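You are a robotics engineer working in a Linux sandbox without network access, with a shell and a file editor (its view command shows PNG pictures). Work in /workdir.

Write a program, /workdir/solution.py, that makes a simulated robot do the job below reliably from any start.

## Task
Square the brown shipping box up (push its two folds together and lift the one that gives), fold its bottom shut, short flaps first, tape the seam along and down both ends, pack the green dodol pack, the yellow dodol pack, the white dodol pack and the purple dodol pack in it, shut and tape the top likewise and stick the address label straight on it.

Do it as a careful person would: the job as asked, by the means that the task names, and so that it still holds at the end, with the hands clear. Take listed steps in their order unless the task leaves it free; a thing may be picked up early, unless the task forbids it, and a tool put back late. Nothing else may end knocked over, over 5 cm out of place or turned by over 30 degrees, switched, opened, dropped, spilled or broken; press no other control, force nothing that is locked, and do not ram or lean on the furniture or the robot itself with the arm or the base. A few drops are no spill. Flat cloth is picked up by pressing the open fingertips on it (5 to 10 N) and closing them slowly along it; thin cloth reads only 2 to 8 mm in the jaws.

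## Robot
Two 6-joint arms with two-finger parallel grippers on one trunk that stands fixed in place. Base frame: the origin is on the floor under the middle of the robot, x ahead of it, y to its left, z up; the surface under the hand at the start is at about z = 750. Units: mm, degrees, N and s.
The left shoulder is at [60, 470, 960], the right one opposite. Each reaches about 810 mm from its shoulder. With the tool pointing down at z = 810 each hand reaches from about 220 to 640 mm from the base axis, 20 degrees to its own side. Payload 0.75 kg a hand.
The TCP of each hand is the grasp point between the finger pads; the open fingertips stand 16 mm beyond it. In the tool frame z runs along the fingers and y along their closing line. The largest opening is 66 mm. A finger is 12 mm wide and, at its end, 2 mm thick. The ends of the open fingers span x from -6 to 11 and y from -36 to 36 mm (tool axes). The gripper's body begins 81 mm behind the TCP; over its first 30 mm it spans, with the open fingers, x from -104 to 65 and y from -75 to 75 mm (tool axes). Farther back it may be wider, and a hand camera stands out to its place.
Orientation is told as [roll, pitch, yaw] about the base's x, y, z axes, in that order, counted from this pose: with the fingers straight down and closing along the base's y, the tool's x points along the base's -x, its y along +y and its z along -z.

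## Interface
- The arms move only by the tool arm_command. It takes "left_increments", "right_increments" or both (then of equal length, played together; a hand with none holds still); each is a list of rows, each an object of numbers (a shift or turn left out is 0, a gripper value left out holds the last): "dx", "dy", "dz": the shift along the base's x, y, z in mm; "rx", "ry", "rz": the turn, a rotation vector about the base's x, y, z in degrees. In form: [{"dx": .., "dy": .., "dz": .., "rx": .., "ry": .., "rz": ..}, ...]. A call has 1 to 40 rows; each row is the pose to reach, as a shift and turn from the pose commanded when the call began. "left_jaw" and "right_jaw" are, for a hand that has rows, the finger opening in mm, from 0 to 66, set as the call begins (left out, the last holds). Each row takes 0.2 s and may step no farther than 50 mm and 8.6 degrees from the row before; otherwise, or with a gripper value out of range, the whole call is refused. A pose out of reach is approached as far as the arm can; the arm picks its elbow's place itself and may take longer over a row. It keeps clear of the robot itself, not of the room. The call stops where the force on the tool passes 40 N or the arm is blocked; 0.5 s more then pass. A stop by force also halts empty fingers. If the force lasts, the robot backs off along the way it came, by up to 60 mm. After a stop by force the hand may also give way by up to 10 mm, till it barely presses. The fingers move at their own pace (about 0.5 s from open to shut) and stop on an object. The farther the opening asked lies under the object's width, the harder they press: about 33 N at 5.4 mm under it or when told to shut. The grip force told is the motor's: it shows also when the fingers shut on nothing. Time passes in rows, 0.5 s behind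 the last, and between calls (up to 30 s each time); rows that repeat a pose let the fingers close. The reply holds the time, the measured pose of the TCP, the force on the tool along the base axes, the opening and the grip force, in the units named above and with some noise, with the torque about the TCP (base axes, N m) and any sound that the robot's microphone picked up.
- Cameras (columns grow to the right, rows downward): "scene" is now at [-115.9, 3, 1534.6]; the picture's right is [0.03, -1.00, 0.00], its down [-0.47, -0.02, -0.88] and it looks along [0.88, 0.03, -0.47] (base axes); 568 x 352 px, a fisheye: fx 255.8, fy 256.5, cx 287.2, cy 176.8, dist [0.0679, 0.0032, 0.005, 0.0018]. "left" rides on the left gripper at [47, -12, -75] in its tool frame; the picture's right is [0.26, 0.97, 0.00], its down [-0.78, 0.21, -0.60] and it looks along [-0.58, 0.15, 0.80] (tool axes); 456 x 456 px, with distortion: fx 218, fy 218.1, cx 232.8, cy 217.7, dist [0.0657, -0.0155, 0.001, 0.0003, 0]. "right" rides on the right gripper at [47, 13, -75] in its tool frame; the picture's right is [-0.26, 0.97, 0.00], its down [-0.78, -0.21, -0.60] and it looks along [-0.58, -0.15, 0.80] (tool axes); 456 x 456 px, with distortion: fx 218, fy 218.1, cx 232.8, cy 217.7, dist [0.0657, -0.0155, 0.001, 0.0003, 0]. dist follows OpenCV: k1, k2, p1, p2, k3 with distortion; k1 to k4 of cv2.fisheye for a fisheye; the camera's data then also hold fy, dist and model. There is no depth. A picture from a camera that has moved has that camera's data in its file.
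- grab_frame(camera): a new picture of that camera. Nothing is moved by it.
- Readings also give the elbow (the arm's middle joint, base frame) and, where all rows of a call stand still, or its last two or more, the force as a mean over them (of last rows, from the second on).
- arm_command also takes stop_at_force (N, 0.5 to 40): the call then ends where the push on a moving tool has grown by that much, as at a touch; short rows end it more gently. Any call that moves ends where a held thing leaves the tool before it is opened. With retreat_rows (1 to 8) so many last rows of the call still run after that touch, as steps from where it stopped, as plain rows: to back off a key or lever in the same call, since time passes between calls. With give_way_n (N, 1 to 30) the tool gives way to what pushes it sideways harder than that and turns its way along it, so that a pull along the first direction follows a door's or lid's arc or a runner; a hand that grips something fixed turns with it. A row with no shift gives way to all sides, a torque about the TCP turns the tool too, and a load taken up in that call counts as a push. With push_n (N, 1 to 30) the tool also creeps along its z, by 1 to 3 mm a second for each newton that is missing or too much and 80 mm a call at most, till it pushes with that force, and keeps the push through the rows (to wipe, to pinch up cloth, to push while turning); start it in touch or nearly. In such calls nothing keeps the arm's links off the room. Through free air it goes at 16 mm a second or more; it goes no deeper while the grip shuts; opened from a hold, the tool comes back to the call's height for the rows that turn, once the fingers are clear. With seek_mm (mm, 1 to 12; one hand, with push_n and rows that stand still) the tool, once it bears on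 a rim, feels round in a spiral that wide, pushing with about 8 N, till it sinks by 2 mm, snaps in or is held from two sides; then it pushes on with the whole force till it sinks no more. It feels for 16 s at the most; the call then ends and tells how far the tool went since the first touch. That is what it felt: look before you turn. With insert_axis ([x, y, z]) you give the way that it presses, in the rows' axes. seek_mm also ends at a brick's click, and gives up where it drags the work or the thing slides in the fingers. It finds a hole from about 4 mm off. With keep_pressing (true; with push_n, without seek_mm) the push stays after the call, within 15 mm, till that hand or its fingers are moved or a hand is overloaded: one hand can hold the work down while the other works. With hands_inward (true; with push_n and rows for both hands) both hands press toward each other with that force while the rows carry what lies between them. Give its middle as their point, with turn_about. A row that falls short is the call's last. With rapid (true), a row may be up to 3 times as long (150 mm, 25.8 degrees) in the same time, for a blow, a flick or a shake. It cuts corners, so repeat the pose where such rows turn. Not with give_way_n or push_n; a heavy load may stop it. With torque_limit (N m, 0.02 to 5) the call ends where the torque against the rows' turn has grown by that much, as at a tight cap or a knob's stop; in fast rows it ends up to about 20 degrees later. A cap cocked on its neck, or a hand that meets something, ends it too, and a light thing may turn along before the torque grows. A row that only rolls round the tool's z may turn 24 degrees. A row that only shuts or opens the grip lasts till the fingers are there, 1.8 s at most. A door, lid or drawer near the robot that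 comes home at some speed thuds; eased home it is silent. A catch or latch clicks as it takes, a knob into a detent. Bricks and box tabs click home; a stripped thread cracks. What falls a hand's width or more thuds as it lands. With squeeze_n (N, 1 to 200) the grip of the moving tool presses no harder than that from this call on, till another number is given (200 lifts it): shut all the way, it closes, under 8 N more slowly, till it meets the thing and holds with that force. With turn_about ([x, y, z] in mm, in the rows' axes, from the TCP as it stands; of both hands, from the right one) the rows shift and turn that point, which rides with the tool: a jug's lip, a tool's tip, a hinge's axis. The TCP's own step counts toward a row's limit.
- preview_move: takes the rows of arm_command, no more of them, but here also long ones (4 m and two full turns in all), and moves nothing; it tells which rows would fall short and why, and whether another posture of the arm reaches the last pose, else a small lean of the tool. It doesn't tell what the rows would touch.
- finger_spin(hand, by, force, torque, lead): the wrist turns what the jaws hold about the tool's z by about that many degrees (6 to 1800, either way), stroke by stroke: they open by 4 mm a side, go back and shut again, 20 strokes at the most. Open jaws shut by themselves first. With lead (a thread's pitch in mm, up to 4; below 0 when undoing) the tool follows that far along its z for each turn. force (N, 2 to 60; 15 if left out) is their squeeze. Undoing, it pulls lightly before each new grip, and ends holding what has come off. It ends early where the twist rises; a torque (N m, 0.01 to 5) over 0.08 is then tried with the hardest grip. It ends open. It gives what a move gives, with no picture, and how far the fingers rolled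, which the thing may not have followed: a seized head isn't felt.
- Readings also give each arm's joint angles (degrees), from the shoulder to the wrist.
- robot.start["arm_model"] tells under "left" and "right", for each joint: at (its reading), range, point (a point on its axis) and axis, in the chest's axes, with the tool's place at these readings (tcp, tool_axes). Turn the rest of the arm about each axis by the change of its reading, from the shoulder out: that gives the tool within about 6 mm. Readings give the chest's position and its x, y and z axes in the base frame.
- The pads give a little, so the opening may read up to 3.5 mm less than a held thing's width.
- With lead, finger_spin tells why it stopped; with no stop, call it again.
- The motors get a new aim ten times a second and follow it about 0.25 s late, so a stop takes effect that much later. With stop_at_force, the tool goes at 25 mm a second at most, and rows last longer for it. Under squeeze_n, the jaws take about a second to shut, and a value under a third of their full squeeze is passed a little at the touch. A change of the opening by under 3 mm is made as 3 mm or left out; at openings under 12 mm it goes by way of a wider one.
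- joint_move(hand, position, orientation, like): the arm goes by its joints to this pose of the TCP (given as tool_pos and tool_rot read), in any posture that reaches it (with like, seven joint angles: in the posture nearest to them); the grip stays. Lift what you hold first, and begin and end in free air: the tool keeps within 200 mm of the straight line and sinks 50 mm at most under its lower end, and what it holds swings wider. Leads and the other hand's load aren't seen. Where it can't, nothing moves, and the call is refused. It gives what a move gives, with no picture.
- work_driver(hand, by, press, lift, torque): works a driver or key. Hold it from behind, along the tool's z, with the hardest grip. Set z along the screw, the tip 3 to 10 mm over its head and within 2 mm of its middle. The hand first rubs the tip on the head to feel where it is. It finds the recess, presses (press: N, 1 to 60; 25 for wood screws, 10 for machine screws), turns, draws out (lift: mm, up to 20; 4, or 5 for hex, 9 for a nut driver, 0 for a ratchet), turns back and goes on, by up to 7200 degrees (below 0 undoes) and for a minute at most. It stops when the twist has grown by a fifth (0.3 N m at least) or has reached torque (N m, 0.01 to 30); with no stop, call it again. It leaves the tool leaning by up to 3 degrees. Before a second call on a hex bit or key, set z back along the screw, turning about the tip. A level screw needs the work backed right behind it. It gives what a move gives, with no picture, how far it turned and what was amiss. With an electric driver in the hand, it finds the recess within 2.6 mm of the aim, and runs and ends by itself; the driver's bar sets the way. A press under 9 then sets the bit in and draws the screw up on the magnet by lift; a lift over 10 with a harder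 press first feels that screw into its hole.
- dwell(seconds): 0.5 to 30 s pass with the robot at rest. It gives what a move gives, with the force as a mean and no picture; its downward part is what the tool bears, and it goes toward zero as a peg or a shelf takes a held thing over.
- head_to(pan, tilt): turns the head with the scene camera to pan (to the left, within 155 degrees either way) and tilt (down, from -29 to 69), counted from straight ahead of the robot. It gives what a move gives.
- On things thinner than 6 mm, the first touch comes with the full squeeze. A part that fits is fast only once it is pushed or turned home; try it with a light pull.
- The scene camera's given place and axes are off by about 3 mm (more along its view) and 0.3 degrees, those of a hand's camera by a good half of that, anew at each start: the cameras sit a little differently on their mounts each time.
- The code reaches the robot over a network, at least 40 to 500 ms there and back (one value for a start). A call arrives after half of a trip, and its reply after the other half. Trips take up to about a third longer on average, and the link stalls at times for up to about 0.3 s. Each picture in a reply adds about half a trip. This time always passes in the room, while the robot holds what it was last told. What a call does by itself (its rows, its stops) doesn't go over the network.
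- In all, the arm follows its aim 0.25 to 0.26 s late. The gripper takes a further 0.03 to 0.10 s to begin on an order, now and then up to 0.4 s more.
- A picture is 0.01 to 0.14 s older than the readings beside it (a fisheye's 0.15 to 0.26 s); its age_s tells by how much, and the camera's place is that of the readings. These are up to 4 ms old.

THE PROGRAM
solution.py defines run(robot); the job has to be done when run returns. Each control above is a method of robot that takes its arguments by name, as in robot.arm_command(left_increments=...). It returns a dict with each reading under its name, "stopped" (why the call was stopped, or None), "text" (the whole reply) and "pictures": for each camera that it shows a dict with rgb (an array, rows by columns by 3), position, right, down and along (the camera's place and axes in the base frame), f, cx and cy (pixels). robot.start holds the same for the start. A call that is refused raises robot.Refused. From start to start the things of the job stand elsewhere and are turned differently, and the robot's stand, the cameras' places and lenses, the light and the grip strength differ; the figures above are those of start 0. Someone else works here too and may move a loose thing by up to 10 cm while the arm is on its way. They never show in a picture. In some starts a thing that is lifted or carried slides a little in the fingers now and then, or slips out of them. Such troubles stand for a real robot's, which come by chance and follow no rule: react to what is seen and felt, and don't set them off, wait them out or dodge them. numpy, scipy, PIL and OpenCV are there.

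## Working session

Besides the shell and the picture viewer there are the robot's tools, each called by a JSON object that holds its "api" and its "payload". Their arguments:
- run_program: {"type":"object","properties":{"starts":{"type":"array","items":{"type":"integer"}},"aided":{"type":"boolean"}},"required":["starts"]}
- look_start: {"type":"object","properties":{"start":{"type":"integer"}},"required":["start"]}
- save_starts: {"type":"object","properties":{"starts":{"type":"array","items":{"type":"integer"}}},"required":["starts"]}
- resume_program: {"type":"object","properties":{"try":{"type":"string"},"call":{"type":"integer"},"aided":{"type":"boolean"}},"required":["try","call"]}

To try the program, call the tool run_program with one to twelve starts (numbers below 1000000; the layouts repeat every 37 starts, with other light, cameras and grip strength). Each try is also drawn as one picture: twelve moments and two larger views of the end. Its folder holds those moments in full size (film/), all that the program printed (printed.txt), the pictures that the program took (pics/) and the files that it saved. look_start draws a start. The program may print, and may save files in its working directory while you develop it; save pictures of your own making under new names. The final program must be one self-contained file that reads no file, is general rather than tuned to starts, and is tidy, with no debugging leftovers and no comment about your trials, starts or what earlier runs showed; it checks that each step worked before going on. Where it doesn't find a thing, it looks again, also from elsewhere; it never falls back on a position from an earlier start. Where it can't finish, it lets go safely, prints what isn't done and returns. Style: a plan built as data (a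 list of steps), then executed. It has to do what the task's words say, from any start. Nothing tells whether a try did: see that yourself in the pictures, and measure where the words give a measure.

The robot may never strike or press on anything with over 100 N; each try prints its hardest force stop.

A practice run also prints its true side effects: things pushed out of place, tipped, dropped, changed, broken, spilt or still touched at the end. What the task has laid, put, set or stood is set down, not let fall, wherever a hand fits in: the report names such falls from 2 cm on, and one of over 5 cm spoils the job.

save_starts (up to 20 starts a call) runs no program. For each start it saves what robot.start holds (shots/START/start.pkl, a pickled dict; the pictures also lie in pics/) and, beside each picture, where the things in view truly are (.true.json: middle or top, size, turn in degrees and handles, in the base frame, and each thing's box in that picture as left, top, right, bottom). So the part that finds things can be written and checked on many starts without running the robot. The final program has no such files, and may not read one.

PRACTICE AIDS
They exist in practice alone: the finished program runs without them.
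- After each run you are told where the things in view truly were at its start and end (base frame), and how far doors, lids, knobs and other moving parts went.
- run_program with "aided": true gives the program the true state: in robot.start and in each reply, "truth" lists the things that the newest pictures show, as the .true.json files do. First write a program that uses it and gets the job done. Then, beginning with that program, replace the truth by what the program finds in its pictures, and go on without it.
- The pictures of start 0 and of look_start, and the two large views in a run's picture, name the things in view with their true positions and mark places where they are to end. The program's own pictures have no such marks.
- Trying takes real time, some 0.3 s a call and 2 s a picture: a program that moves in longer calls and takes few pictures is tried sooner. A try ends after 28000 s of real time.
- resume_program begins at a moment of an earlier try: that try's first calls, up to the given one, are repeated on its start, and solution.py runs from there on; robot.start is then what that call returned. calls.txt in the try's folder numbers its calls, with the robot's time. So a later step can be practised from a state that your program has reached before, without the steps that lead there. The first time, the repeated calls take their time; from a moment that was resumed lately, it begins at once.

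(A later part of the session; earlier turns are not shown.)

```bash
cd /workdir && cat prog/30_arms.py
```

```text
# ---------------------------------------------------------------- moving soft arms accurately

SAG = vec(1.0, 0.19, 0.10, 0.7, 0.4, 1.5)
FRICTION = vec(0.19, 0.62, 0.25, 0.24, 0.33, 0.30)
FRICTION_PER_LOAD = vec(0, 0.07, 0.11, 0, 0, 0)
ROW_KEYS = ("dx", "dy", "dz", "rx", "ry", "rz")
REST, WORKING = vec(-10, -15, 85, 0, 95, 0), vec(35, 20, 85, 0, 75, 35)
NO_LOAD = (0.0, np.zeros(3))
WIDE_OPEN = 66.0


class Arm(Chain):
    """One arm: its calibration, what it holds, what it was last told and the joint angles it truly has."""

    def __init__(self, hand, reply):
        super().__init__(hand)
        self.nominal, self.offsets, self.mount = Chain(hand), np.zeros(6), np.eye(4)
        self.push, self.tip = np.zeros(3), TIP
        self.heading, self.bias = np.zeros(6), np.zeros((2, 6))
        self.read(reply)
        self.hold(None)
        self.told, self.aim_q = self.read_T, self.q

    def read(self, reply):
        R = Rotation.from_euler("xyz", reply[self.hand + "_tool_rot"], degrees=True).as_matrix()
        self.read_T = pose(R @ TOOL_DOWN, reply[self.hand + "_tool_pos"])
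        self.read_q = self.solve_reading(self.read_T, np.delete(np.array(reply[self.hand + "_joint angles"], float), 2))
        self.opening = reply[self.hand + "_gripper_width"]
        self.pinches = self.opening > 0.5 and reply[self.hand + "_finger_force"] > 4

    def solve_reading(self, T, joints):
        q = self.nominal.nearest(T, joints)
        return q if q is not None and np.abs(q - joints).max() < 1.5 else joints

    def adjust(self, offsets, shift, mount):
        """Sets the calibration. The readings are about right in the middle of the work space, but for `shift`."""
        self.aim_q = self.aim_q + offsets - self.offsets
        self.offsets, self.mount = offsets, mount
        drift = self.nominal.tool(WORKING + offsets)[:3, 3] - self.nominal.tool(WORKING)[:3, 3]
        self.shoulder = self.nominal.shoulder - drift + shift

    @property
    def q(self):
        return self.read_q + self.offsets

    @property
    def T(self):
        return self.tool(self.q)

    @property
    def aim(self):
        return self.tool(self.aim_q)

    def solids(self, q=None):
        T, elbow, wrist = self.forward(self.q if q is None else q)
        return hand_solids(self.opening).at(T) + link(elbow, wrist, 32) + link(self.shoulder, elbow, 36)

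    def points(self):
        """Points of the hand and of what it holds, in the tool's frame."""
        return np.r_[hand_points(self.opening), self.held.points() if self.held else np.zeros((0, 3))]

    def hold(self, name, in_hand=None):
        """Notes what the hand holds, if anything, and its pose in the tool's frame."""
        self.holds, self.in_hand, self.held, self.load, self.width = name, in_hand, None, NO_LOAD, self.opening
        if name:
            self.held = SHAPES[name].at(in_hand)
            self.load = (MASSES.get(name, 0.0), self.held.middles[0])

    @property
    def has_hold(self):
        return abs(self.opening - self.width) < 5

    def best_path(self, paths, points, obstacles, needed):
        """The path that keeps best clear of obstacles, limits and a straight wrist, and its first posture; or None."""
        found = []
        for rank, path in enumerate(paths):
            for course in self.courses(whole(path)):
                ease = min(15, *map(joint_margin, course)) + min(20, *(abs(q[4]) for q in course))
                found.append((ease - rank - np.abs(course[0] - self.aim_q).sum() / 50, path, course))
        best = (-math.inf, None)
        for ease, path, course in sorted(found, key=lambda option: -option[0]):
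            if ease + 20 > best[0]:
                room = self.clearance(course, points, obstacles, needed)
                if room >= needed and ease + min(room, 20) > best[0]:
                    best = (ease + min(room, 20), (path, course[0]))
        return best[1]

    def order(self, q, push):
        """The pose to tell the robot so that the joints come to rest at q, sag and friction allowed for."""
        self.heading = np.clip(self.heading + 2.5 * (q - self.aim_q), -1, 1)
        self.aim_q, self.push = q, push
        torques = self.torques(q, self.load, push, self.tip)
        told = q - self.offsets - SAG * torques + self.heading * (FRICTION + FRICTION_PER_LOAD * np.abs(torques))
        told += (self.bias[0] * (1 - self.heading) + self.bias[1] * (1 + self.heading)) / 2
        return self.nominal.tool(np.clip(told, JOINT_LOW - (0, 0, 3, 0, 0, 0) + 0.5, JOINT_HIGH - 0.5))

    def ways_out(self, q, obstacles, margin):
        """Straight moves from a posture into free air that come no nearer to anything; the shortest first."""
        T, points = self.tool(q), self.points()
        nearest = self.clearance([q], points, obstacles)
        found = [[]] if nearest >= margin else []
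        home = unit((self.shoulder - T[:3, 3]) * (1, 1, 0))
        for back, up, homeward in ((0, 50, 0), (50, 0, 0), (0, 0, 60), (40, 60, 0), (0, 120, 0), (110, 0, 0),
                                   (0, 100, 70), (0, 200, 0), (0, 180, 140)):
            course = self.follow(along([T, shifted(backed(T, back), UP * up + home * homeward)], 15), q)
            if (course and self.clearance(course[-1:], points, obstacles) >= margin
                    and self.clearance(course, points, obstacles) >= min(nearest, margin) - 2):
                found.append(course)
        return found

    def free_course(self, goal, obstacles, margin):
        """Joint angles that lead to a posture clear of the obstacles, or None."""
        start, points, rng = self.aim_q, self.points(), np.random.default_rng(0)
        outs, ins = self.ways_out(start, obstacles, margin), self.ways_out(goal, obstacles, margin)
        pairs = sorted(itertools.product(range(len(outs)), range(len(ins))), key=sum)
        tries = [(i, j, None) for i, j in pairs[:12]] + [(i, j, REST) for i, j in pairs[:6]]
        tries += [(i, j, None) for i, j in pairs[12:]]
        tries += [(*pairs[rng.integers(len(pairs))], (start + goal) / 2 + rng.normal((-10, -15, 0, 0, 0, 0), 25))
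                  for _ in range(150 if pairs else 0)]
        for i, j, via in tries:
            if via is not None and joint_margin(via) < 3:
                continue
            stops = [([start] + outs[i])[-1]] + ([] if via is None else [via]) + [([goal] + ins[j])[-1]]
            middle = [q for a, b in zip(stops, stops[1:]) for q in joint_line(a, b)]
            if self.clearance(middle[1::2] + middle[::2], points, obstacles, margin - 1) >= margin - 1:
                return outs[i] + middle + ([goal] + ins[j])[-2::-1]
        return None


def joint_line(a, b):
    """Closely spaced joint angles from one posture to another."""
    turn = np.abs(b - a)
    steps = max(turn @ vec(11, 10, 8, 3.5, 3.5, 1.5) / 45, turn[3:].sum() / 9, 1)
    return list(np.linspace(a, b, math.ceil(steps) + 1)[1:])


class Body:
    """Both arms, moved in true coordinates."""

    def __init__(self, robot):
        self.robot, self.reply = robot, robot.start
        self.arms = {hand: Arm(hand, robot.start) for hand in SIDE}
        self.sounds = []

    def __getitem__(self, hand):
        return self.arms[hand]

    def call(self, name, **arguments):
        try:
            self.reply = getattr(self.robot, name)(**arguments)
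        except self.robot.Refused as refusal:
            raise Failed(f"the robot refused a move: {refusal}") from None
        for arm in self.arms.values():
            arm.read(self.reply)
        self.sounds += re.findall(r"\w+", " ".join(re.findall(r"heard:(.*)", self.reply["text"])))
        return self.reply["stopped"]

    def wait(self, seconds):
        for left in np.arange(seconds, 0, -30.0):
            self.call("dwell", seconds=min(left, 30))

    def send(self, told, jaws=None, **options):
        """Plays told poses. After a stop the arms take their place as their aim, and the move counts as failed."""
        rows = spaced({h: self[h].told for h in told}, told, 48, 8.3)
        for k in range(0, len(next(iter(rows.values()))), 40):
            arguments = dict(options, **{h + "_jaw": float(opening) for h, opening in (jaws or {}).items()})
            for hand, places in rows.items():
                A, poses = self[hand].told, [T for T, _ in places[k:k + 40]]
                arguments[hand + "_increments"] = [
                    dict(zip(ROW_KEYS, map(float, np.r_[B[:3, 3] - A[:3, 3], rotvec(B[:3, :3] @ A[:3, :3].T)])))
                    for B in poses]
                self[hand].told = poses[-1]
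            stopped = self.call("arm_command", **arguments)
            stopped = stopped or next(iter(re.findall(r"the arm would meet [^;]*|out of reach", self.reply["text"])[-1:]), None)
            if stopped:
                for hand in rows:
                    self.swing(hand, self[hand].q)
                raise Failed(f"a move was stopped: {stopped}")

    def go(self, paths, jaws=None, step=36.0, turn=7.0, hold=0, **options):
        """Moves one or both hands along straight lines through the given places."""
        rows = spaced({h: (self[h].aim, self[h].push) for h in paths}, paths, step, turn)
        rows = {h: places + places[-1:] * hold for h, places in rows.items()}
        solved = {h: self[h].follow([T for T, _ in places], self[h].aim_q, 1) for h, places in rows.items()}
        for hand, course in solved.items():
            if course is None:
                raise Failed(f"the {hand} hand cannot follow a path to {rows[hand][-1][0][:3, 3].round()}")
        self.send({h: [self[h].order(q, push) for q, (_, push) in zip(solved[h], rows[h])] for h in rows},
                  jaws, **options)

    def play(self, paths, *legs, **options):
        """Moves one or both hands along these legs of their paths."""
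        self.go({hand: [place for leg in legs for place in path[leg]] for hand, path in paths.items()}, **options)

    def play_till(self, paths, leg, sound, times=1):
        """Moves along a leg place by place, till a sound has been heard so many times more."""
        enough = self.sounds.count(sound) + times
        for places in zip(*(path[leg] for path in paths.values())):
            if self.sounds.count(sound) < enough:
                self.go({hand: [place] for hand, place in zip(paths, places)}, step=4, turn=3)

    def arrived(self, tolerance):
        """Whether both hands, in touch with something, got where they were sent."""
        return all(gap(arm.T, arm.aim)[0] < tolerance for arm in self.arms.values())

    def grip(self, hand, opening, squeeze=200):
        self.send({hand: [self[hand].told] * 2}, {hand: opening}, squeeze_n=squeeze)
        return self[hand].opening

    def swing(self, hand, q):
        """Goes by the joints; this also makes the told pose known exactly."""
        arm = self[hand]
        arm.aim_q = arm.q
        arm.told = arm.order(q, np.zeros(3))
        angles = Rotation.from_matrix(arm.told[:3, :3] @ TOOL_DOWN).as_euler("xyz", degrees=True)
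        return self.call("joint_move", hand=hand, position=arm.told[:3, 3].tolist(), orientation=angles.tolist(),
                         like=np.insert(q, 2, 0).tolist())

    def travel(self, hand, goal, obstacles):
        """Takes a hand through free air to a posture."""
        arm, other = self[hand], self[OTHER[hand]]
        obstacles = obstacles + other.solids().grown(8) + (other.held.at(other.T) if other.held else NOTHING)
        for margin in (25, 12):
            course = arm.free_course(goal, obstacles, margin)
            if course:
                break
        else:
            raise Failed(f"no free way for the {hand} hand to {arm.tool(goal)[:3, 3].round()}")
        # Rows cannot lead through a straight wrist, so that part goes by the joints, a few steps at a time.
        straight = [min(abs(a[4]), abs(b[4])) < 9 or a[4] * b[4] < 0 for a, b in zip([arm.aim_q] + course, course)]
        for by_joints, part in itertools.groupby(zip(straight, course), key=lambda pair: pair[0]):
            part = [q for _, q in part]
            if not by_joints:
                self.send({hand: [arm.order(q, np.zeros(3)) for q in part]})
            elif any(self.swing(hand, q) for q in part[::-4][::-1]):
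                self.swing(hand, arm.q)
                raise Failed(f"the {hand} hand was stopped on its way")
        self.settle(hand)

    def settle(self, *hands):
        """After a move in free air: learns from what error remains, for the moves to come."""
        for hand in hands:
            arm = self[hand]
            for _ in range(2):
                if gap(arm.T, arm.aim)[0] > 6:
                    self.wait(0.8)
            if gap(arm.T, arm.aim)[0] > 14 or np.abs(arm.aim_q - arm.q).max() > 25:
                self.swing(hand, arm.q)
                raise Failed(f"the {hand} hand did not get to its place")
            arm.bias += 0.5 * np.clip(arm.aim_q - arm.q, -0.5, 0.5) * [arm.heading < -0.8, arm.heading > 0.8]
```

```bash
cd /workdir && cat prog/40_view.py
```

```text
# ---------------------------------------------------------------- pictures

BENCH_RGB = vec(95, 135, 168)
# Hue, its tolerance, and the ranges of saturation and brightness, once the bench's blue is made BENCH_RGB.
COLOURS = {"bench": (-127, 35, (0.2, 9), (25, 999)), "card": (60, 28, (0.1, 0.85), (35, 999)),
           "tape": (58, 18, (0.3, 9), (20, 999)), "red": (26, 18, (0.35, 9), (25, 999)),
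           "green": (148, 40, (0.25, 9), (25, 999)), "yellow": (86, 17, (0.26, 9), (45, 999)),
           "purple": (-56, 35, (0.25, 9), (25, 999)), "white": (0, 999, (-9, 0.26), (135, 999)),
           "slate": (0, 999, (-9, 0.27), (-99, 128)), "black": (0, 999, (-9, 0.3), (-99, 85)),
           "deck": (0, 999, (-9, 0.27), (-99, 165))}


def between(values, low, high, soft):
    return np.clip(np.minimum(values - low, high - values) / soft + 0.5, 0, 1)


def sample(image, pixels):
    """The image's values between its pixels."""
    flat = np.clip(pixels, -9, 9999).reshape(-1, 2).astype(np.float32)
    grid = np.resize(flat, (len(flat) // 1000 + 1, 1000, 2))
    values = cv2.remap(image, grid[..., 0], grid[..., 1], cv2.INTER_LINEAR, borderMode=cv2.BORDER_REPLICATE)
    return values.reshape((-1,) + image.shape[2:])[:len(flat)].reshape(pixels.shape[:-1] + image.shape[2:])


class View:
    """A picture with the lens and the pose (camera to base) it was taken with."""

    def __init__(self, picture, gains=np.ones(3)):
        axes = np.column_stack([picture["right"], picture["down"], picture["along"]])
        self.T = pose(Rotation.from_matrix(axes).as_matrix(), picture["position"])
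        self.f, self.c = vec(picture["f"], picture["fy"]), vec(picture["cx"], picture["cy"])
        self.dist, self.fisheye = np.asarray(picture["dist"], float), picture["model"] == "fisheye"
        rgb = cv2.GaussianBlur(np.asarray(picture["rgb"], np.float32), (0, 0), 0.6)
        blue = rgb[(rgb[..., 2] > 1.35 * rgb[..., 0]) & (rgb[..., 1] > 1.15 * rgb[..., 0]) & (rgb[..., 2] > 60)]
        self.gains = BENCH_RGB / np.median(blue, 0) if len(blue) > 6000 else gains
        self.rgb = rgb * self.gains.astype(np.float32)
        # What is overexposed has no colour of its own.
        burnt = np.clip((rgb.min(-1, keepdims=True) - 215) / 30, 0, 1)
        r, g, b = np.moveaxis(self.rgb * (1 - burnt) + 255 * burnt, -1, 0)
        self.brightness = (r + g + b) / 3
        self.hue = np.degrees(np.arctan2((r + g) / 2 - b, r - g))
        self.saturation = np.hypot((r + g) / 2 - b, r - g) / (self.brightness + 15)
        self.hidden = np.zeros(r.shape, np.float32)
        self.maps = {}

    @property
    def eye(self):
        return self.T[:3, 3]

    def likeness(self, colour):
        """For each pixel, from 0 to 1: does it have this colour?"""
        if colour not in self.maps:
            hue, tolerance, saturation, brightness = COLOURS[colour]
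            self.maps[colour] = (between(wrap(self.hue - hue), -tolerance, tolerance, 12)
                                 * between(self.saturation, *saturation, 0.12)
                                 * between(self.brightness, *brightness, 30))
        return self.maps[colour]

    def project(self, points):
        """Where points show; far outside the picture if they are behind the camera."""
        x, y, z = np.moveaxis(apply(inv(self.T), points), -1, 0)
        k = self.dist
        if self.fisheye:
            r = np.hypot(x, y) + 1e-9
            t = np.arctan2(r, z)
            s = t * (1 + k[0] * t ** 2 + k[1] * t ** 4 + k[2] * t ** 6 + k[3] * t ** 8) / r
            u, v = x * s, y * s
        else:
            x, y = x / np.maximum(z, 1e-3), y / np.maximum(z, 1e-3)
            r2 = np.minimum(x * x + y * y, 3.0)
            s = 1 + k[0] * r2 + k[1] * r2 ** 2 + k[4] * r2 ** 3
            u = x * s + 2 * k[2] * x * y + k[3] * (r2 + 2 * x * x)
            v = y * s + k[2] * (r2 + 2 * y * y) + 2 * k[3] * x * y
        return np.stack([u, v], -1) * self.f + self.c

    def rays(self, pixels):
        """Unit directions, in the base frame, that these pixels look along."""
        K = np.array([[self.f[0], 0, self.c[0]], [0, self.f[1], self.c[1]], [0, 0, 1]])
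        undistort = cv2.fisheye.undistortPoints if self.fisheye else cv2.undistortPoints
        xy = undistort(np.reshape(pixels, (-1, 1, 2)).astype(float), K, self.dist).reshape(-1, 2)
        d = np.c_[xy, np.ones(len(xy))] @ self.T[:3, :3].T
        return d / np.linalg.norm(d, axis=1, keepdims=True)

    def shows(self, pixels, border=3):
        """Whether these pixels are in the picture and free of the robot."""
        size = np.array(self.hidden.shape[::-1])
        return ((pixels >= border) & (pixels < size - 1 - border)).all(-1) & (sample(self.hidden, pixels) < 0.5)

    def covered(self, solids):
        """A coarse mask of the part of the picture that these solids cover."""
        rows, columns = self.hidden.shape
        grid = np.stack(np.meshgrid(np.arange(1.5, columns, 4), np.arange(1.5, rows, 4)), -1)
        mask = np.isfinite(solids.hits(self.eye, self.rays(grid))).any(1).reshape(grid.shape[:2])
        return cv2.resize(mask.astype(np.float32), (columns, rows), interpolation=cv2.INTER_LINEAR)


def tape_shows(view, lid, points):
    """Whether, at all these points in the lid's frame, a strip stands out from the card on both sides of it."""
    across = np.add.outer((0, -40, 40), range(-6, 7, 2))[..., None] * Y
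    pixels = view.project(apply(lid, points[:, None, None] + across))
    colours = np.ma.array(np.log(sample(view.rgb, pixels) + 5), mask=np.repeat(~view.shows(pixels)[..., None], 3, -1))
    strip, *flanks = np.moveaxis(np.ma.median(colours, axis=2), 1, 0)
    change = np.ma.array([strip - flank for flank in flanks])
    contrast = ((change - 0.6 * change.mean(-1, keepdims=True)) ** 2).sum(-1).min(0) ** 0.5
    return bool((contrast.filled(0) > 0.065).all())


def share_of(view, colour, points):
    """What part of these points, as far as they show, has this colour."""
    pixels = view.project(points)
    shown = view.shows(pixels)
    return sample(view.likeness(colour), pixels)[shown].sum() / max(shown.sum(), len(points) / 4)


def camera_pose(arm, eye, target, roll):
    """The tool pose whose camera stands at `eye` and has `target` in the part of its picture free of the fingers."""
    z = unit(target - eye)
    y = unit(cross(z, cross(unit(target - arm.shoulder + 150 * UP), z) + 0.3 * cross(UP, z)))
    R = np.column_stack([cross(y, z), y, z]) @ rot(UP, roll) @ rot(X, -20)
    return pose(R, eye) @ inv(CAMERA_IN_TOOL[arm.hand])


# ---------------------------------------------------------------- finding known shapes in pictures

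def search(view, solids, middle, radius, yaws, known, room):
    """Level poses near `middle` in which a thing explains the picture's colours, with their scores, the best first.

    `known` masks what other things cover.
    """
    points = solids.points(40)
    height, size = points[:, 2].mean(), np.linalg.norm(points - UP * points[:, 2].mean(), axis=1).max()
    pitch, ground = max(2.5, size / 32, radius / 140), "deck" if middle[2] > DECK_Z - 1 else "bench"

    def grid(half):
        steps = np.arange(-math.ceil(half / pitch), math.ceil(half / pitch) + 1) * pitch
        return np.stack(np.meshgrid(middle[0] + steps, middle[1] + steps, middle[2] + height, indexing="ij"), -1)[:, :, 0]

    plane, patch = grid(radius + 1.5 * size), grid(1.5 * size)
    pixels = view.project(plane)
    free = view.shows(pixels) * (1 - sample(known, pixels))
    colours = [colour for colour in dict.fromkeys(solids.colours) if colour in COLOURS]
    maps = {c: ((sample(view.likeness(c), pixels) - 0.35) * free).astype(np.float32) for c in colours + [ground]}
    scores = []
    for yaw in yaws:
        depth = solids.at(level(*middle, yaw)).hits(view.eye, (patch - view.eye).reshape(-1, 3))
        seen = np.where(np.isfinite(depth.min(1)), np.array(solids.colours)[depth.argmin(1)], "")
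        seen = seen.reshape(patch.shape[:2])
        inside = (seen != "").astype(np.float32)
        ring = cv2.dilate(inside, np.ones((7, 7))) - inside
        inside, ring = inside / inside.sum(), ring / ring.sum()
        scores.append(cv2.filter2D(maps[ground], -1, 0.4 * ring - inside) + sum(
            cv2.filter2D(maps[c], -1, inside * (seen == c) - 0.6 * ring / len(colours)) for c in colours))
    score, turn = np.max(scores, 0), np.argmax(scores, 0)
    allowed = np.linalg.norm(plane[..., :2] - middle[:2], axis=-1) <= radius
    allowed[allowed] = np.abs(room.distance(plane[allowed] - height * UP)) < 12
    found = []
    while allowed.any() and len(found) < 5:
        best = np.unravel_index(np.argmax(np.where(allowed, score, -9)), score.shape)
        found.append((score[best], level(*plane[best][:2], middle[2], yaws[turn[best]])))
        allowed &= np.linalg.norm(plane - plane[best], axis=-1) > size
    return found


def edge_samples(solids, view):
    """Places along all edges, a few pixels apart: which solid, where on it, and the way the edge runs."""
    index, local, run = [], [], []
    for i, size in enumerate(solids.sizes):
        pitch = max(2.0, norm(solids.middles[i] - view.eye) / view.f[0] * (2.0 if view.fisheye else 6.0))
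        lines = [(axis, np.insert(signs, axis, 0.0)) for axis in range(3)
                 for signs in itertools.product((-1.0, 1.0), repeat=2)]
        if solids.rounds[i]:
            eye = (view.eye - solids.middles[i]) @ solids.axes[i]
            grazing = [atan(eye[1], eye[0]) + s * acos(size[0] / math.hypot(eye[0], eye[1])) for s in (-1, 1)]
            lines = [(2, vec(cos(a), sin(a), 0)) for a in grazing]
            a = np.linspace(0, 2 * math.pi, math.ceil(2 * math.pi * size[0] / pitch), endpoint=False)
            for end in (-1, 1):
                local.append(np.c_[np.cos(a), np.sin(a), np.full(len(a), end)])
                run.append(np.c_[-np.sin(a), np.cos(a), 0 * a])
        for axis, centre in lines:
            count = int(2 * size[axis] / pitch)
            local.append(centre + np.outer((np.arange(count) + 0.5) / max(count, 1) * 2 - 1, np.eye(3)[axis]))
            run.append(np.tile(np.eye(3)[axis], (count, 1)))
        index += [i] * (sum(map(len, local)) - len(index))
    return np.array(index), np.concatenate(local), np.einsum("nij,nj->ni", solids.axes[index], np.concatenate(run))


def outline(view, solids, others):
    """The edge samples at which the picture should change colour, their outward normals and both colours."""
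    index, local, run = edge_samples(solids, view)
    points = solids.place(index, local)
    pixels = view.project(points)
    normals = (view.project(points + run) - pixels) @ ((0, -1), (1, 0))
    normals /= np.linalg.norm(normals, axis=1, keepdims=True) + 1e-9
    keep = view.shows(pixels + 3 * normals) & view.shows(pixels - 3 * normals)
    index, local, points, pixels, normals = (a[keep] for a in (index, local, points, pixels, normals))
    if not len(index):
        return index, local, pixels, normals, index, index
    scene = solids + others
    names = np.array(scene.colours + ["other"])
    depth = scene.hits(view.eye, view.rays(pixels + normals * vec(-2.5, -0.2, 0, 0.2, 2.5)[:, None, None]))
    depth = np.c_[depth, np.full(len(depth), 1e6)].reshape(5, len(index), -1)
    first = names[depth.argmin(-1)]
    own = np.array(solids.colours)[index]
    keep = ((first[0] == first[1]) & (first[3] == first[4]) & ((first[1] == own) != (first[3] == own))
            & (depth[2].min(-1) > np.linalg.norm(points - view.eye, axis=1) - 3))
    flipped = first[3] == own
    normals[flipped] *= -1
    return tuple(a[keep] for a in (index, local, pixels, normals, own, np.where(flipped, first[1], first[3])))


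def match_edges(view, pixels, normals, inner, outer, reach):
    """How far along each normal the expected change of colour lies, and how clear it is (0 where there is none)."""
    steps = np.arange(-reach - 3, reach + 3.1, 0.5)
    lines = pixels[:, None] + normals[:, None] * steps[:, None]
    rgb = sample(view.rgb, lines)
    slope = np.linalg.norm(rgb[:, 2:] - rgb[:, :-2], axis=-1)[:, 4:-4]
    inside, outside = np.zeros(lines.shape[:2]), np.zeros(lines.shape[:2])
    for own, beyond in set(zip(inner, outer)):
        if own in COLOURS and beyond != "robot":
            rows = (inner == own) & (outer == beyond)
            inside[rows] = sample(view.likeness(own), lines[rows])
            outside[rows] = sample(view.likeness(beyond), lines[rows]) if beyond in COLOURS else 0.5 - inside[rows] / 2
            if beyond in ("bench", "deck"):
                inside[rows] = np.maximum(inside[rows], 0.4 - outside[rows])
    fit = (inside[:, :-12] + inside[:, 2:-10]) * (outside[:, 10:-2] + outside[:, 12:]) / 4 * view.shows(lines[:, 6:-6])
    before, at, after = slope[:, :-2], slope[:, 1:-1], slope[:, 2:]
    clarity = fit * (at >= before) * (at > after) * at / (at + 12) * (at > 5)
    rows, best = np.arange(len(pixels)), (clarity * (1 - 0.4 * np.abs(steps[6:-6]) / reach)).argmax(1)
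    peak = (before - after)[rows, best] / np.minimum((before - 2 * at + after)[rows, best], -1e-6) / 4
    return steps[6:-6][best] + np.clip(peak, -0.25, 0.25), clarity[rows, best]


def fit_edges(views, model, guess, spread, others, reaches=(6, 3, 1.5), cameras=None, first=None):
    """Fits the numbers of `model` to the pictures; `cameras` may set the views' poses from them too.

    Gives the numbers and, for each view, how many edge samples it should show and how many of them fit.
    """
    numbers, spread = np.array(guess if first is None else first, float), np.array(spread, float)

    def build(numbers):
        if cameras:
            cameras(numbers)
        return model(numbers)

    for reach in reaches:
        solids, matches = build(numbers), []
        for view in views:
            index, local, pixels, normals, inner, outer = outline(view, solids, others)
            shift, clarity = match_edges(view, pixels, normals, inner, outer, reach)
            telling = np.isin(inner, list(COLOURS)) & np.isin(outer, list(COLOURS))
            matches.append((view, index, local, pixels + normals * shift[:, None], normals, clarity, telling))

        def misses(numbers):
            solids = build(numbers)
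            return [((view.project(solids.place(index, local)) - target) * normals).sum(1)
                    for view, index, local, target, normals, _, _ in matches]

        clarity = np.concatenate([match[5] for match in matches])
        miss = np.concatenate(misses(numbers))
        slopes = np.array([np.concatenate(misses(numbers + 0.05 * e)) - miss for e in np.eye(len(numbers))]).T / 0.05
        change = np.zeros(len(numbers))
        for scale in np.geomspace(reach, max(0.4, reach / 4), 6):
            weights = 4 * clarity * (clarity > 0.08) / (1 + ((miss + slopes @ change) / scale) ** 2) ** 1.5
            change = -np.linalg.solve(slopes.T * weights @ slopes + np.diag(spread ** -2.0),
                                      slopes.T @ (weights * miss) + (numbers - guess) / spread ** 2)
        numbers = numbers + change
    return numbers, np.array([(match[6].sum(), ((np.abs(miss) < 1) & (match[5] > 0.08) & match[6]).sum())
                              for match, miss in zip(matches, misses(numbers))])


def colour_match(view, solids, others):
    """What part of a thing, as far as it shows, has the colours that it should have."""
    inside = np.array(list(itertools.product((-0.7, -0.25, 0.25, 0.7), repeat=3)))
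    points = solids.place(np.arange(len(solids.sizes)).repeat(len(inside)), np.tile(inside, (len(solids.sizes), 1)))
    pixels, first = view.project(points), (solids + others).hits(view.eye, points - view.eye).argmin(1)
    seen = np.array(solids.colours + [""] * len(others.colours))[first]
    shown = view.shows(pixels) & np.isin(seen, list(COLOURS))
    return sum(sample(view.likeness(c), pixels)[shown & (seen == c)].sum() for c in set(seen[shown])) / max(shown.sum(), 8)


def slid(T, numbers):
    """A pose turned about the upright and shifted on the bench."""
    return pose(rot(UP, numbers[2]) @ T[:3, :3], T[:3, 3] + (numbers[0], numbers[1], 0))


def locate(views, shaped, loose, area, yaws, things, room):
    """How well and where a thing shows in the first view, refined in all of them; a score of 0 if it does not show.

    `shaped` gives its solids from the changes of its creases, which are as uncertain as `loose` says.
    """
    view, solids, found = views[0], shaped(0 * loose), [(0.0, None, None)]
    known, rough = view.covered(things), []
    for score, T in search(view, solids, *area, yaws, known, room):
        if score > 0.2:
            rough += search(view, solids, T[:3, 3], 25, yaw_of(T) + np.arange(-12, 13, 3), known, room)[:1]
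    for score, T in rough:
        stayed = norm(T[:3, 3] - area[0]) < 20
        if score > (0.65 if len(loose) and not stayed else 0.33):
            spread = np.r_[10, 10, 10, loose]
            numbers, counts = fit_edges(views, lambda p: shaped(p[3:]).at(slid(T, p)), 0 * spread, spread, things + room,
                                        (6, 6, 4, 2, 1.5) if len(loose) else (4, 2, 1.5) if view.fisheye else (9, 4, 2))
            expected, fitting = counts.sum(0)
            T, change = slid(T, numbers), numbers[3:]
            needed = 0.4 if not len(loose) else 0.5 if stayed else 0.62
            if fitting >= max(12, needed * expected) and (stayed or colour_match(view, shaped(change).at(T), things) > 0.45):
                found.append((score + fitting / expected, T, change))
    return max(found, key=lambda option: option[0])
```

```bash
cd /workdir && cat prog/50_world.py
```

```text
# ---------------------------------------------------------------- what the robot knows of the bench

WHOLE_BENCH, WHOLE_DECK, BENCH_DEPTH = (vec(490, -150, BENCH_Z), 560.0), (vec(0, 0, DECK_Z), 360.0), 460.0
MAP_PITCH = 3.0
BENCH_MAP = np.stack(np.meshgrid(np.arange(180, 740, MAP_PITCH), np.arange(-750, 500, MAP_PITCH), BENCH_Z,
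                                 indexing="ij"), -1)[:, :, 0]
HEAD = {"pan": -12, "tilt": 52}
YAWS = dict({colour: np.arange(0, 180, 15) for colour in PACK_COLOURS},
            feeder=np.arange(-60, 61, 12), gun=np.arange(-180, 180, 12))


class World(Body):
    """The robot with its cameras, and where it last saw the things."""

    def __init__(self, robot):
        super().__init__(robot)
        start = {camera: View(picture) for camera, picture in robot.start["pictures"].items()}
        self.gains = {camera: view.gains for camera, view in start.items()}
        self.in_tool = {hand: inv(self[hand].read_T) @ start[hand].T for hand in SIDE}
        self.head_mount = np.eye(4)
        self.box, self.box_may_be, self.places, self.shapes, self.guns_place = None, [], {}, dict(SHAPES), None
        self.attempt = 0
        self.near_edge, self.bare, self.bench, self.walls, self.station = None, None, BENCH, STAND, None

    @property
    def room(self):
        return self.walls + self.bench

    @property
    def bounds(self):
        """The room for work in which the fingertips may touch the bench."""
        return self.walls + BENCH.grown(-12)

    def look(self, camera):
        view = View(self.robot.grab_frame(camera=camera)["pictures"][camera], self.gains[camera])
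        self.gains[camera], view.camera, view.given = view.gains, camera, view.T
        if camera in SIDE:
            view.read_q = self[camera].solve_reading(view.given @ inv(self.in_tool[camera]), self[camera].read_q)
        self.place_camera(view)
        view.hidden = (view.covered(self["left"].solids() + self["right"].solids()) > 0.1).astype(np.float32)
        return view

    def place_camera(self, view):
        if view.camera in SIDE:
            arm = self[view.camera]
            view.T = arm.tool(view.read_q + arm.offsets) @ self.in_tool[arm.hand] @ arm.mount
        else:
            view.T = view.given @ self.head_mount

    def things(self, *but):
        """The solids of all things that stand on the bench, but for the named ones."""
        solids = self.box.solids() if self.box and "box" not in but else NOTHING
        for name, place in self.places.items():
            if name not in but + (self["left"].holds, self["right"].holds):
                solids = solids + self.shapes[name].at(place)
        return solids

    def go_to(self, hand, goal):
        arm, other = self[hand], self[OTHER[hand]]
        if arm.clearance([goal], arm.points(), other.solids()) < 6:
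            if other.push.any() or other.holds:
                raise Failed("the hands are in each other's way")
            self.rest(other.hand)
        self.travel(hand, goal, self.things() + self.room)

    def rest(self, *hands):
        for hand in hands:
            if np.abs(self[hand].aim_q - REST).max() > 5:
                self.go_to(hand, REST)

    def viewpoint(self, hand, target, distance, side=None):
        """The nearest posture from which a hand's camera looks down on a point; from that side, if one is given."""
        arm, found = self[hand], []
        tilts, side = ((25, 40, 55), arm.shoulder - target) if side is None else ((42, 52, 32), side)
        obstacles = self.things() + self.room + self[OTHER[hand]].solids()
        for tilt, aside, roll in itertools.product(tilts, (0, -25, 25, -50, 50), (0, 60, -60, 120, -120, 180)):
            eye = target + lean(atan(side[1], side[0]) + aside, 180 - tilt) * distance
            for q in arm.postures(camera_pose(arm, eye, target, roll)):
                if joint_margin(q) > 6 and arm.clearance([q], arm.points(), obstacles) > 26:
                    found.append((15 * tilts.index(tilt) + abs(aside) / 2 + np.abs(q - arm.q).sum() / 8, q))
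        if not found:
            raise Failed(f"the {hand} camera cannot get a view of {target.round()}")
        return min(found, key=lambda pair: pair[0])[1]

    def look_at(self, hand, *where):
        self.go_to(hand, self.viewpoint(hand, *where))
        return self.look(hand)

    def viewings(self, near, views):
        """The given pictures; then one with the free arms out of the way; then one from a hand."""
        yield views or [self.look("scene")]
        free = [hand for hand in SIDE if not self[hand].push.any()]
        self.rest(*free)
        yield [self.look("scene")]
        for hand in sorted(free, key=lambda h: norm(self[h].shoulder - near))[:1]:
            yield [self.look_at(hand, near, 380)]

    def seek(self, name, guesses, views):
        """Finds a thing near its last place, else anywhere. A guess is a shape, its looseness, last place and yaws.

        Gives the number of the guess that fits best, the place and the changes of its creases.
        """
        last = guesses[0][2]
        anywhere = [WHOLE_BENCH] + [WHOLE_DECK] * (name in PACK_COLOURS)
        areas = anywhere if last is None else [None]
        for views in self.viewings(WHOLE_BENCH[0] if last is None else last[:3, 3], views):
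            for area in areas:
                found = [locate(views, shaped, loose, area or (place[:3, 3], 130.0), yaws, self.things(name), self.room)
                         for shaped, loose, place, yaws in guesses]
                best = int(np.argmax([score for score, *_ in found]))
                if found[best][0]:
                    return best, *found[best][1:]
            areas = [None] * (last is not None) + anywhere
        raise Failed(f"cannot find the {name}")

    def find(self, name, *views):
        guess = (lambda _: self.shapes[name], np.zeros(0), self.places.get(name), YAWS[name])
        self.places[name] = self.seek(name, [guess], views)[1]

    def in_place(self, name, view):
        """Whether a pack, flat or on its side, still lies where it was last seen."""
        place = self.places[name]
        found = (locate([view], lambda _: SHAPES[name].at(stance), np.zeros(0), (place[:3, 3], 60), YAWS[name],
                        self.things(name), self.room) for stance in (np.eye(4), ON_ITS_SIDE))
        return any(score and alike(place, T, 12, 8) for score, T, _ in found)

    def find_box(self, *views, like=()):
        """Finds the box as it was last, or like one of the given ones, and measures its loose creases."""
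        boxes = list(like) or [self.box]
        guesses = [(lambda change, box=box: box.bent(change).shape(), box.looseness, box.place,
                    np.arange(-45, 46, 9) + (-90 if box.place is None else yaw_of(box.place))) for box in boxes]
        best, place, change = self.seek("box", guesses, views)
        self.box = boxes[best].bent(change).but(place=place)
        return self.box

    def find_in_hand(self, hand, *views):
        """Measures how a held thing has slid and pivoted between the fingers."""
        arm, found = self[hand], []
        for doubt, guess in ((0, np.zeros(6)), (0.05, vec(0, -8, 0, 0, 0, 6)), (0.05, vec(0, 8, 0, 0, 0, -6))):
            numbers, counts = fit_edges(views, lambda p: arm.held.at(arm.T @ small_move(p)), guess,
                                        (1.5, 8, 1.5, 5, 1, 5), self.things() + self.room, (12, 8, 4, 2))
            found.append((counts[:, 1].sum() / max(counts[:, 0].sum(), 30) - doubt, numbers))
        fit, numbers = max(found, key=lambda option: option[0])
        if fit < 0.3:
            raise Failed(f"cannot see how the {arm.holds} lies in the hand")
        arm.hold(arm.holds, small_move(numbers) @ arm.in_hand)

    def handy(self, paths, opening, name):
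        """A hand that has room and reach for one of these paths."""
        for needed, hand in itertools.product((15, 4), ("right", "left")):
            if self[hand].best_path(paths, hand_points(opening), self.things(name) + self.bounds, needed):
                return hand
        raise Failed(f"neither hand has room and reach at the {name}")

    def approach(self, hand, paths, opening=None, but="box", also=NOTHING):
        """Takes a hand to the start of the best path, unless it is near there, and gives that path."""
        arm = self[hand]
        points = hand_points(arm.opening if opening is None else opening)
        found = arm.best_path(paths, points, self.things(but) + self.bounds + also, 1)
        if not found:
            raise Failed(f"the {hand} hand has no room or no reach at the {but}")
        path, q = found
        if opening is not None and abs(arm.opening - opening) > 2:
            self.grip(hand, opening)
        if gap(arm.aim, arm.tool(q))[0] > 18 or np.abs(q - arm.aim_q).max() > 25:
            self.go_to(hand, q)
        return path

    def place_of(self, name):
        return self.box.place if name == "box" else self.places[name]

    def reach(self, name, paths_for, openings):
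        """Approaches a thing with one or both hands and looks again from there, till it is where it was last seen."""
        stayed = False
        for _ in range(7):
            paths = {hand: self.approach(hand, paths_for(hand), opening, name) for hand, opening in openings.items()}
            if stayed:
                return paths
            before, views = self.place_of(name), [self.look(hand) for hand in openings]
            if name == "box":
                self.find_box(self.look("scene"), *views)
            else:
                self.find(name, *views)
            stayed = alike(before, self.place_of(name), 8, 4)
        raise Failed(f"cannot keep track of the {name}")

    def find_bench(self, view):
        """Maps where the bench is bare, or bears one of the known things, and finds its near edge."""
        known = cv2.dilate(view.covered(self.things()), np.ones((5, 5)))
        blue, known = (sample(image, view.project(BENCH_MAP)) > 0.5 for image in (view.likeness("bench"), known))
        if blue.mean() < 0.1:
            raise Failed("cannot see the bench")
        x, y = BENCH_MAP[..., 0], BENCH_MAP[..., 1]
        self.near_edge, left_edge = x[blue.mean(1) > 0.25].min(), y[:, blue.mean(0) > 0.2].max()
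        bare = cv2.medianBlur(np.uint8(blue | known), 5) * (x > self.near_edge) * (y < left_edge)
        self.bare = cv2.distanceTransform(bare, cv2.DIST_L2, 5) * MAP_PITCH
        self.bench = block("bench", (self.near_edge, -1500, 700), (1200, left_edge, BENCH_Z))
        self.walls = STAND + block("wall", (self.near_edge + BENCH_DEPTH, -1500, 700), (1200, 900, 1100))

    def bare_round(self, points):
        """How far round each point the bench is free of unknown things."""
        return sample(self.bare, (points - BENCH_MAP[0, 0])[..., 1::-1] / MAP_PITCH)


def survey(world):
    """Takes the arms out of the way and finds all things."""
    world.call("head_to", **HEAD)
    for hand in SIDE:
        world.swing(hand, world[hand].q)
        world.travel(hand, REST, world.room + block("unknown", (220, -900, 700), (800, 600, 840)))
    view = world.look("scene")
    world.find_bench(view)
    world.find_box(view, like=[Box("lying", None, square=2.0)])
    for name in ("feeder", "gun", "green", "purple", "yellow", "white"):
        world.find(name, view)


def calibration_postures(world, arm, count):
    """Postures as unlike each other as can be from which a hand's camera sees the flat box."""
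    rng, found, target = np.random.default_rng(1), [], world.box.place[:3, 3]
    obstacles, points = world.things() + world.room, hand_points(WIDE_OPEN)
    for _ in range(1500):
        eye = rng.uniform((200, -120, 950), (600, 420, 1200)) * (1, SIDE[arm.hand], 1)
        if 290 < norm(eye - target) < 600 and unit(eye - target)[2] > 0.5:
            found += [q for q in arm.postures(camera_pose(arm, eye, target, rng.uniform(-180, 180)))[:1]
                      if joint_margin(q) > 8 and q[4] > 20 and abs(q[3]) < 110
                      and arm.clearance([q], points, obstacles) > 55]
    chosen = found[:1]
    while 0 < len(chosen) < count:
        chosen.append(max(found, key=lambda q: min(norm((q - c) * (2, 2, 2, 1, 1.5, 0.5)) for c in chosen)))
    return sorted(chosen, key=lambda q: q[5])


def fit_calibration(world, views):
    """Fits the arms' errors, the cameras' mounts and the things' places to the outlines in all pictures."""
    shapes = [world.box.shape()] + [world.shapes[name] for name in world.places]
    places = [world.box.place] + list(world.places.values())
    arm_spread = [1, 1, 1, 1.5, 1.5, 1.5] + [2.5] * 3 + [0.17, 0.17, 0.17, 1.7, 1.7, 3.5]
    spread = np.r_[0.3, 0.3, 0.3, 3, 3, 6, arm_spread * 2, [10, 10, 2] * len(places)]

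    def cameras(numbers):
        world.head_mount = small_move(numbers[:6])
        for arm, own in zip(world.arms.values(), numbers[6:36].reshape(2, -1)):
            arm.adjust(own[:6], own[6:9], small_move(own[9:]))
        for view in views:
            world.place_camera(view)

    def moved(numbers):
        return [slid(place, own) for place, own in zip(places, numbers[36:].reshape(-1, 3))]

    def model(numbers):
        return sum((shape.at(place) for shape, place in zip(shapes, moved(numbers))), NOTHING)

    numbers, _ = fit_edges(views, lambda p: shapes[0].at(moved(p)[0]), np.zeros(39), spread[:39],
                           world.things("box") + world.bench, (40, 20, 10, 5), cameras)
    numbers, counts = fit_edges(views, model, np.zeros(len(spread)), spread, world.bench, (6, 3, 1.5), cameras,
                                np.r_[numbers, np.tile(numbers[36:], len(places) - 1)])
    world.box.place, *others = moved(numbers)
    world.places = dict(zip(world.places, others))
    return counts[:, 1] / np.maximum(counts[:, 0], 1)


def calibrate(world):
    """Measures how far the arms and cameras truly lie from their readings."""
    world.rest(*SIDE)
    views = [world.look("scene")]
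    world.find_box(*views)
    for hand in SIDE:
        for q in calibration_postures(world, world[hand], 8):
            world.go_to(hand, q)
            views.append(world.look(hand))
        world.rest(hand)
    views.append(world.look("scene"))
    fits = fit_calibration(world, views)
    if np.sort(fits)[2] < 0.5 or min(fits[0], fits[-1]) < 0.6:
        raise Failed("the pictures of the flat box do not agree")
    world.find_bench(views[-1])
```

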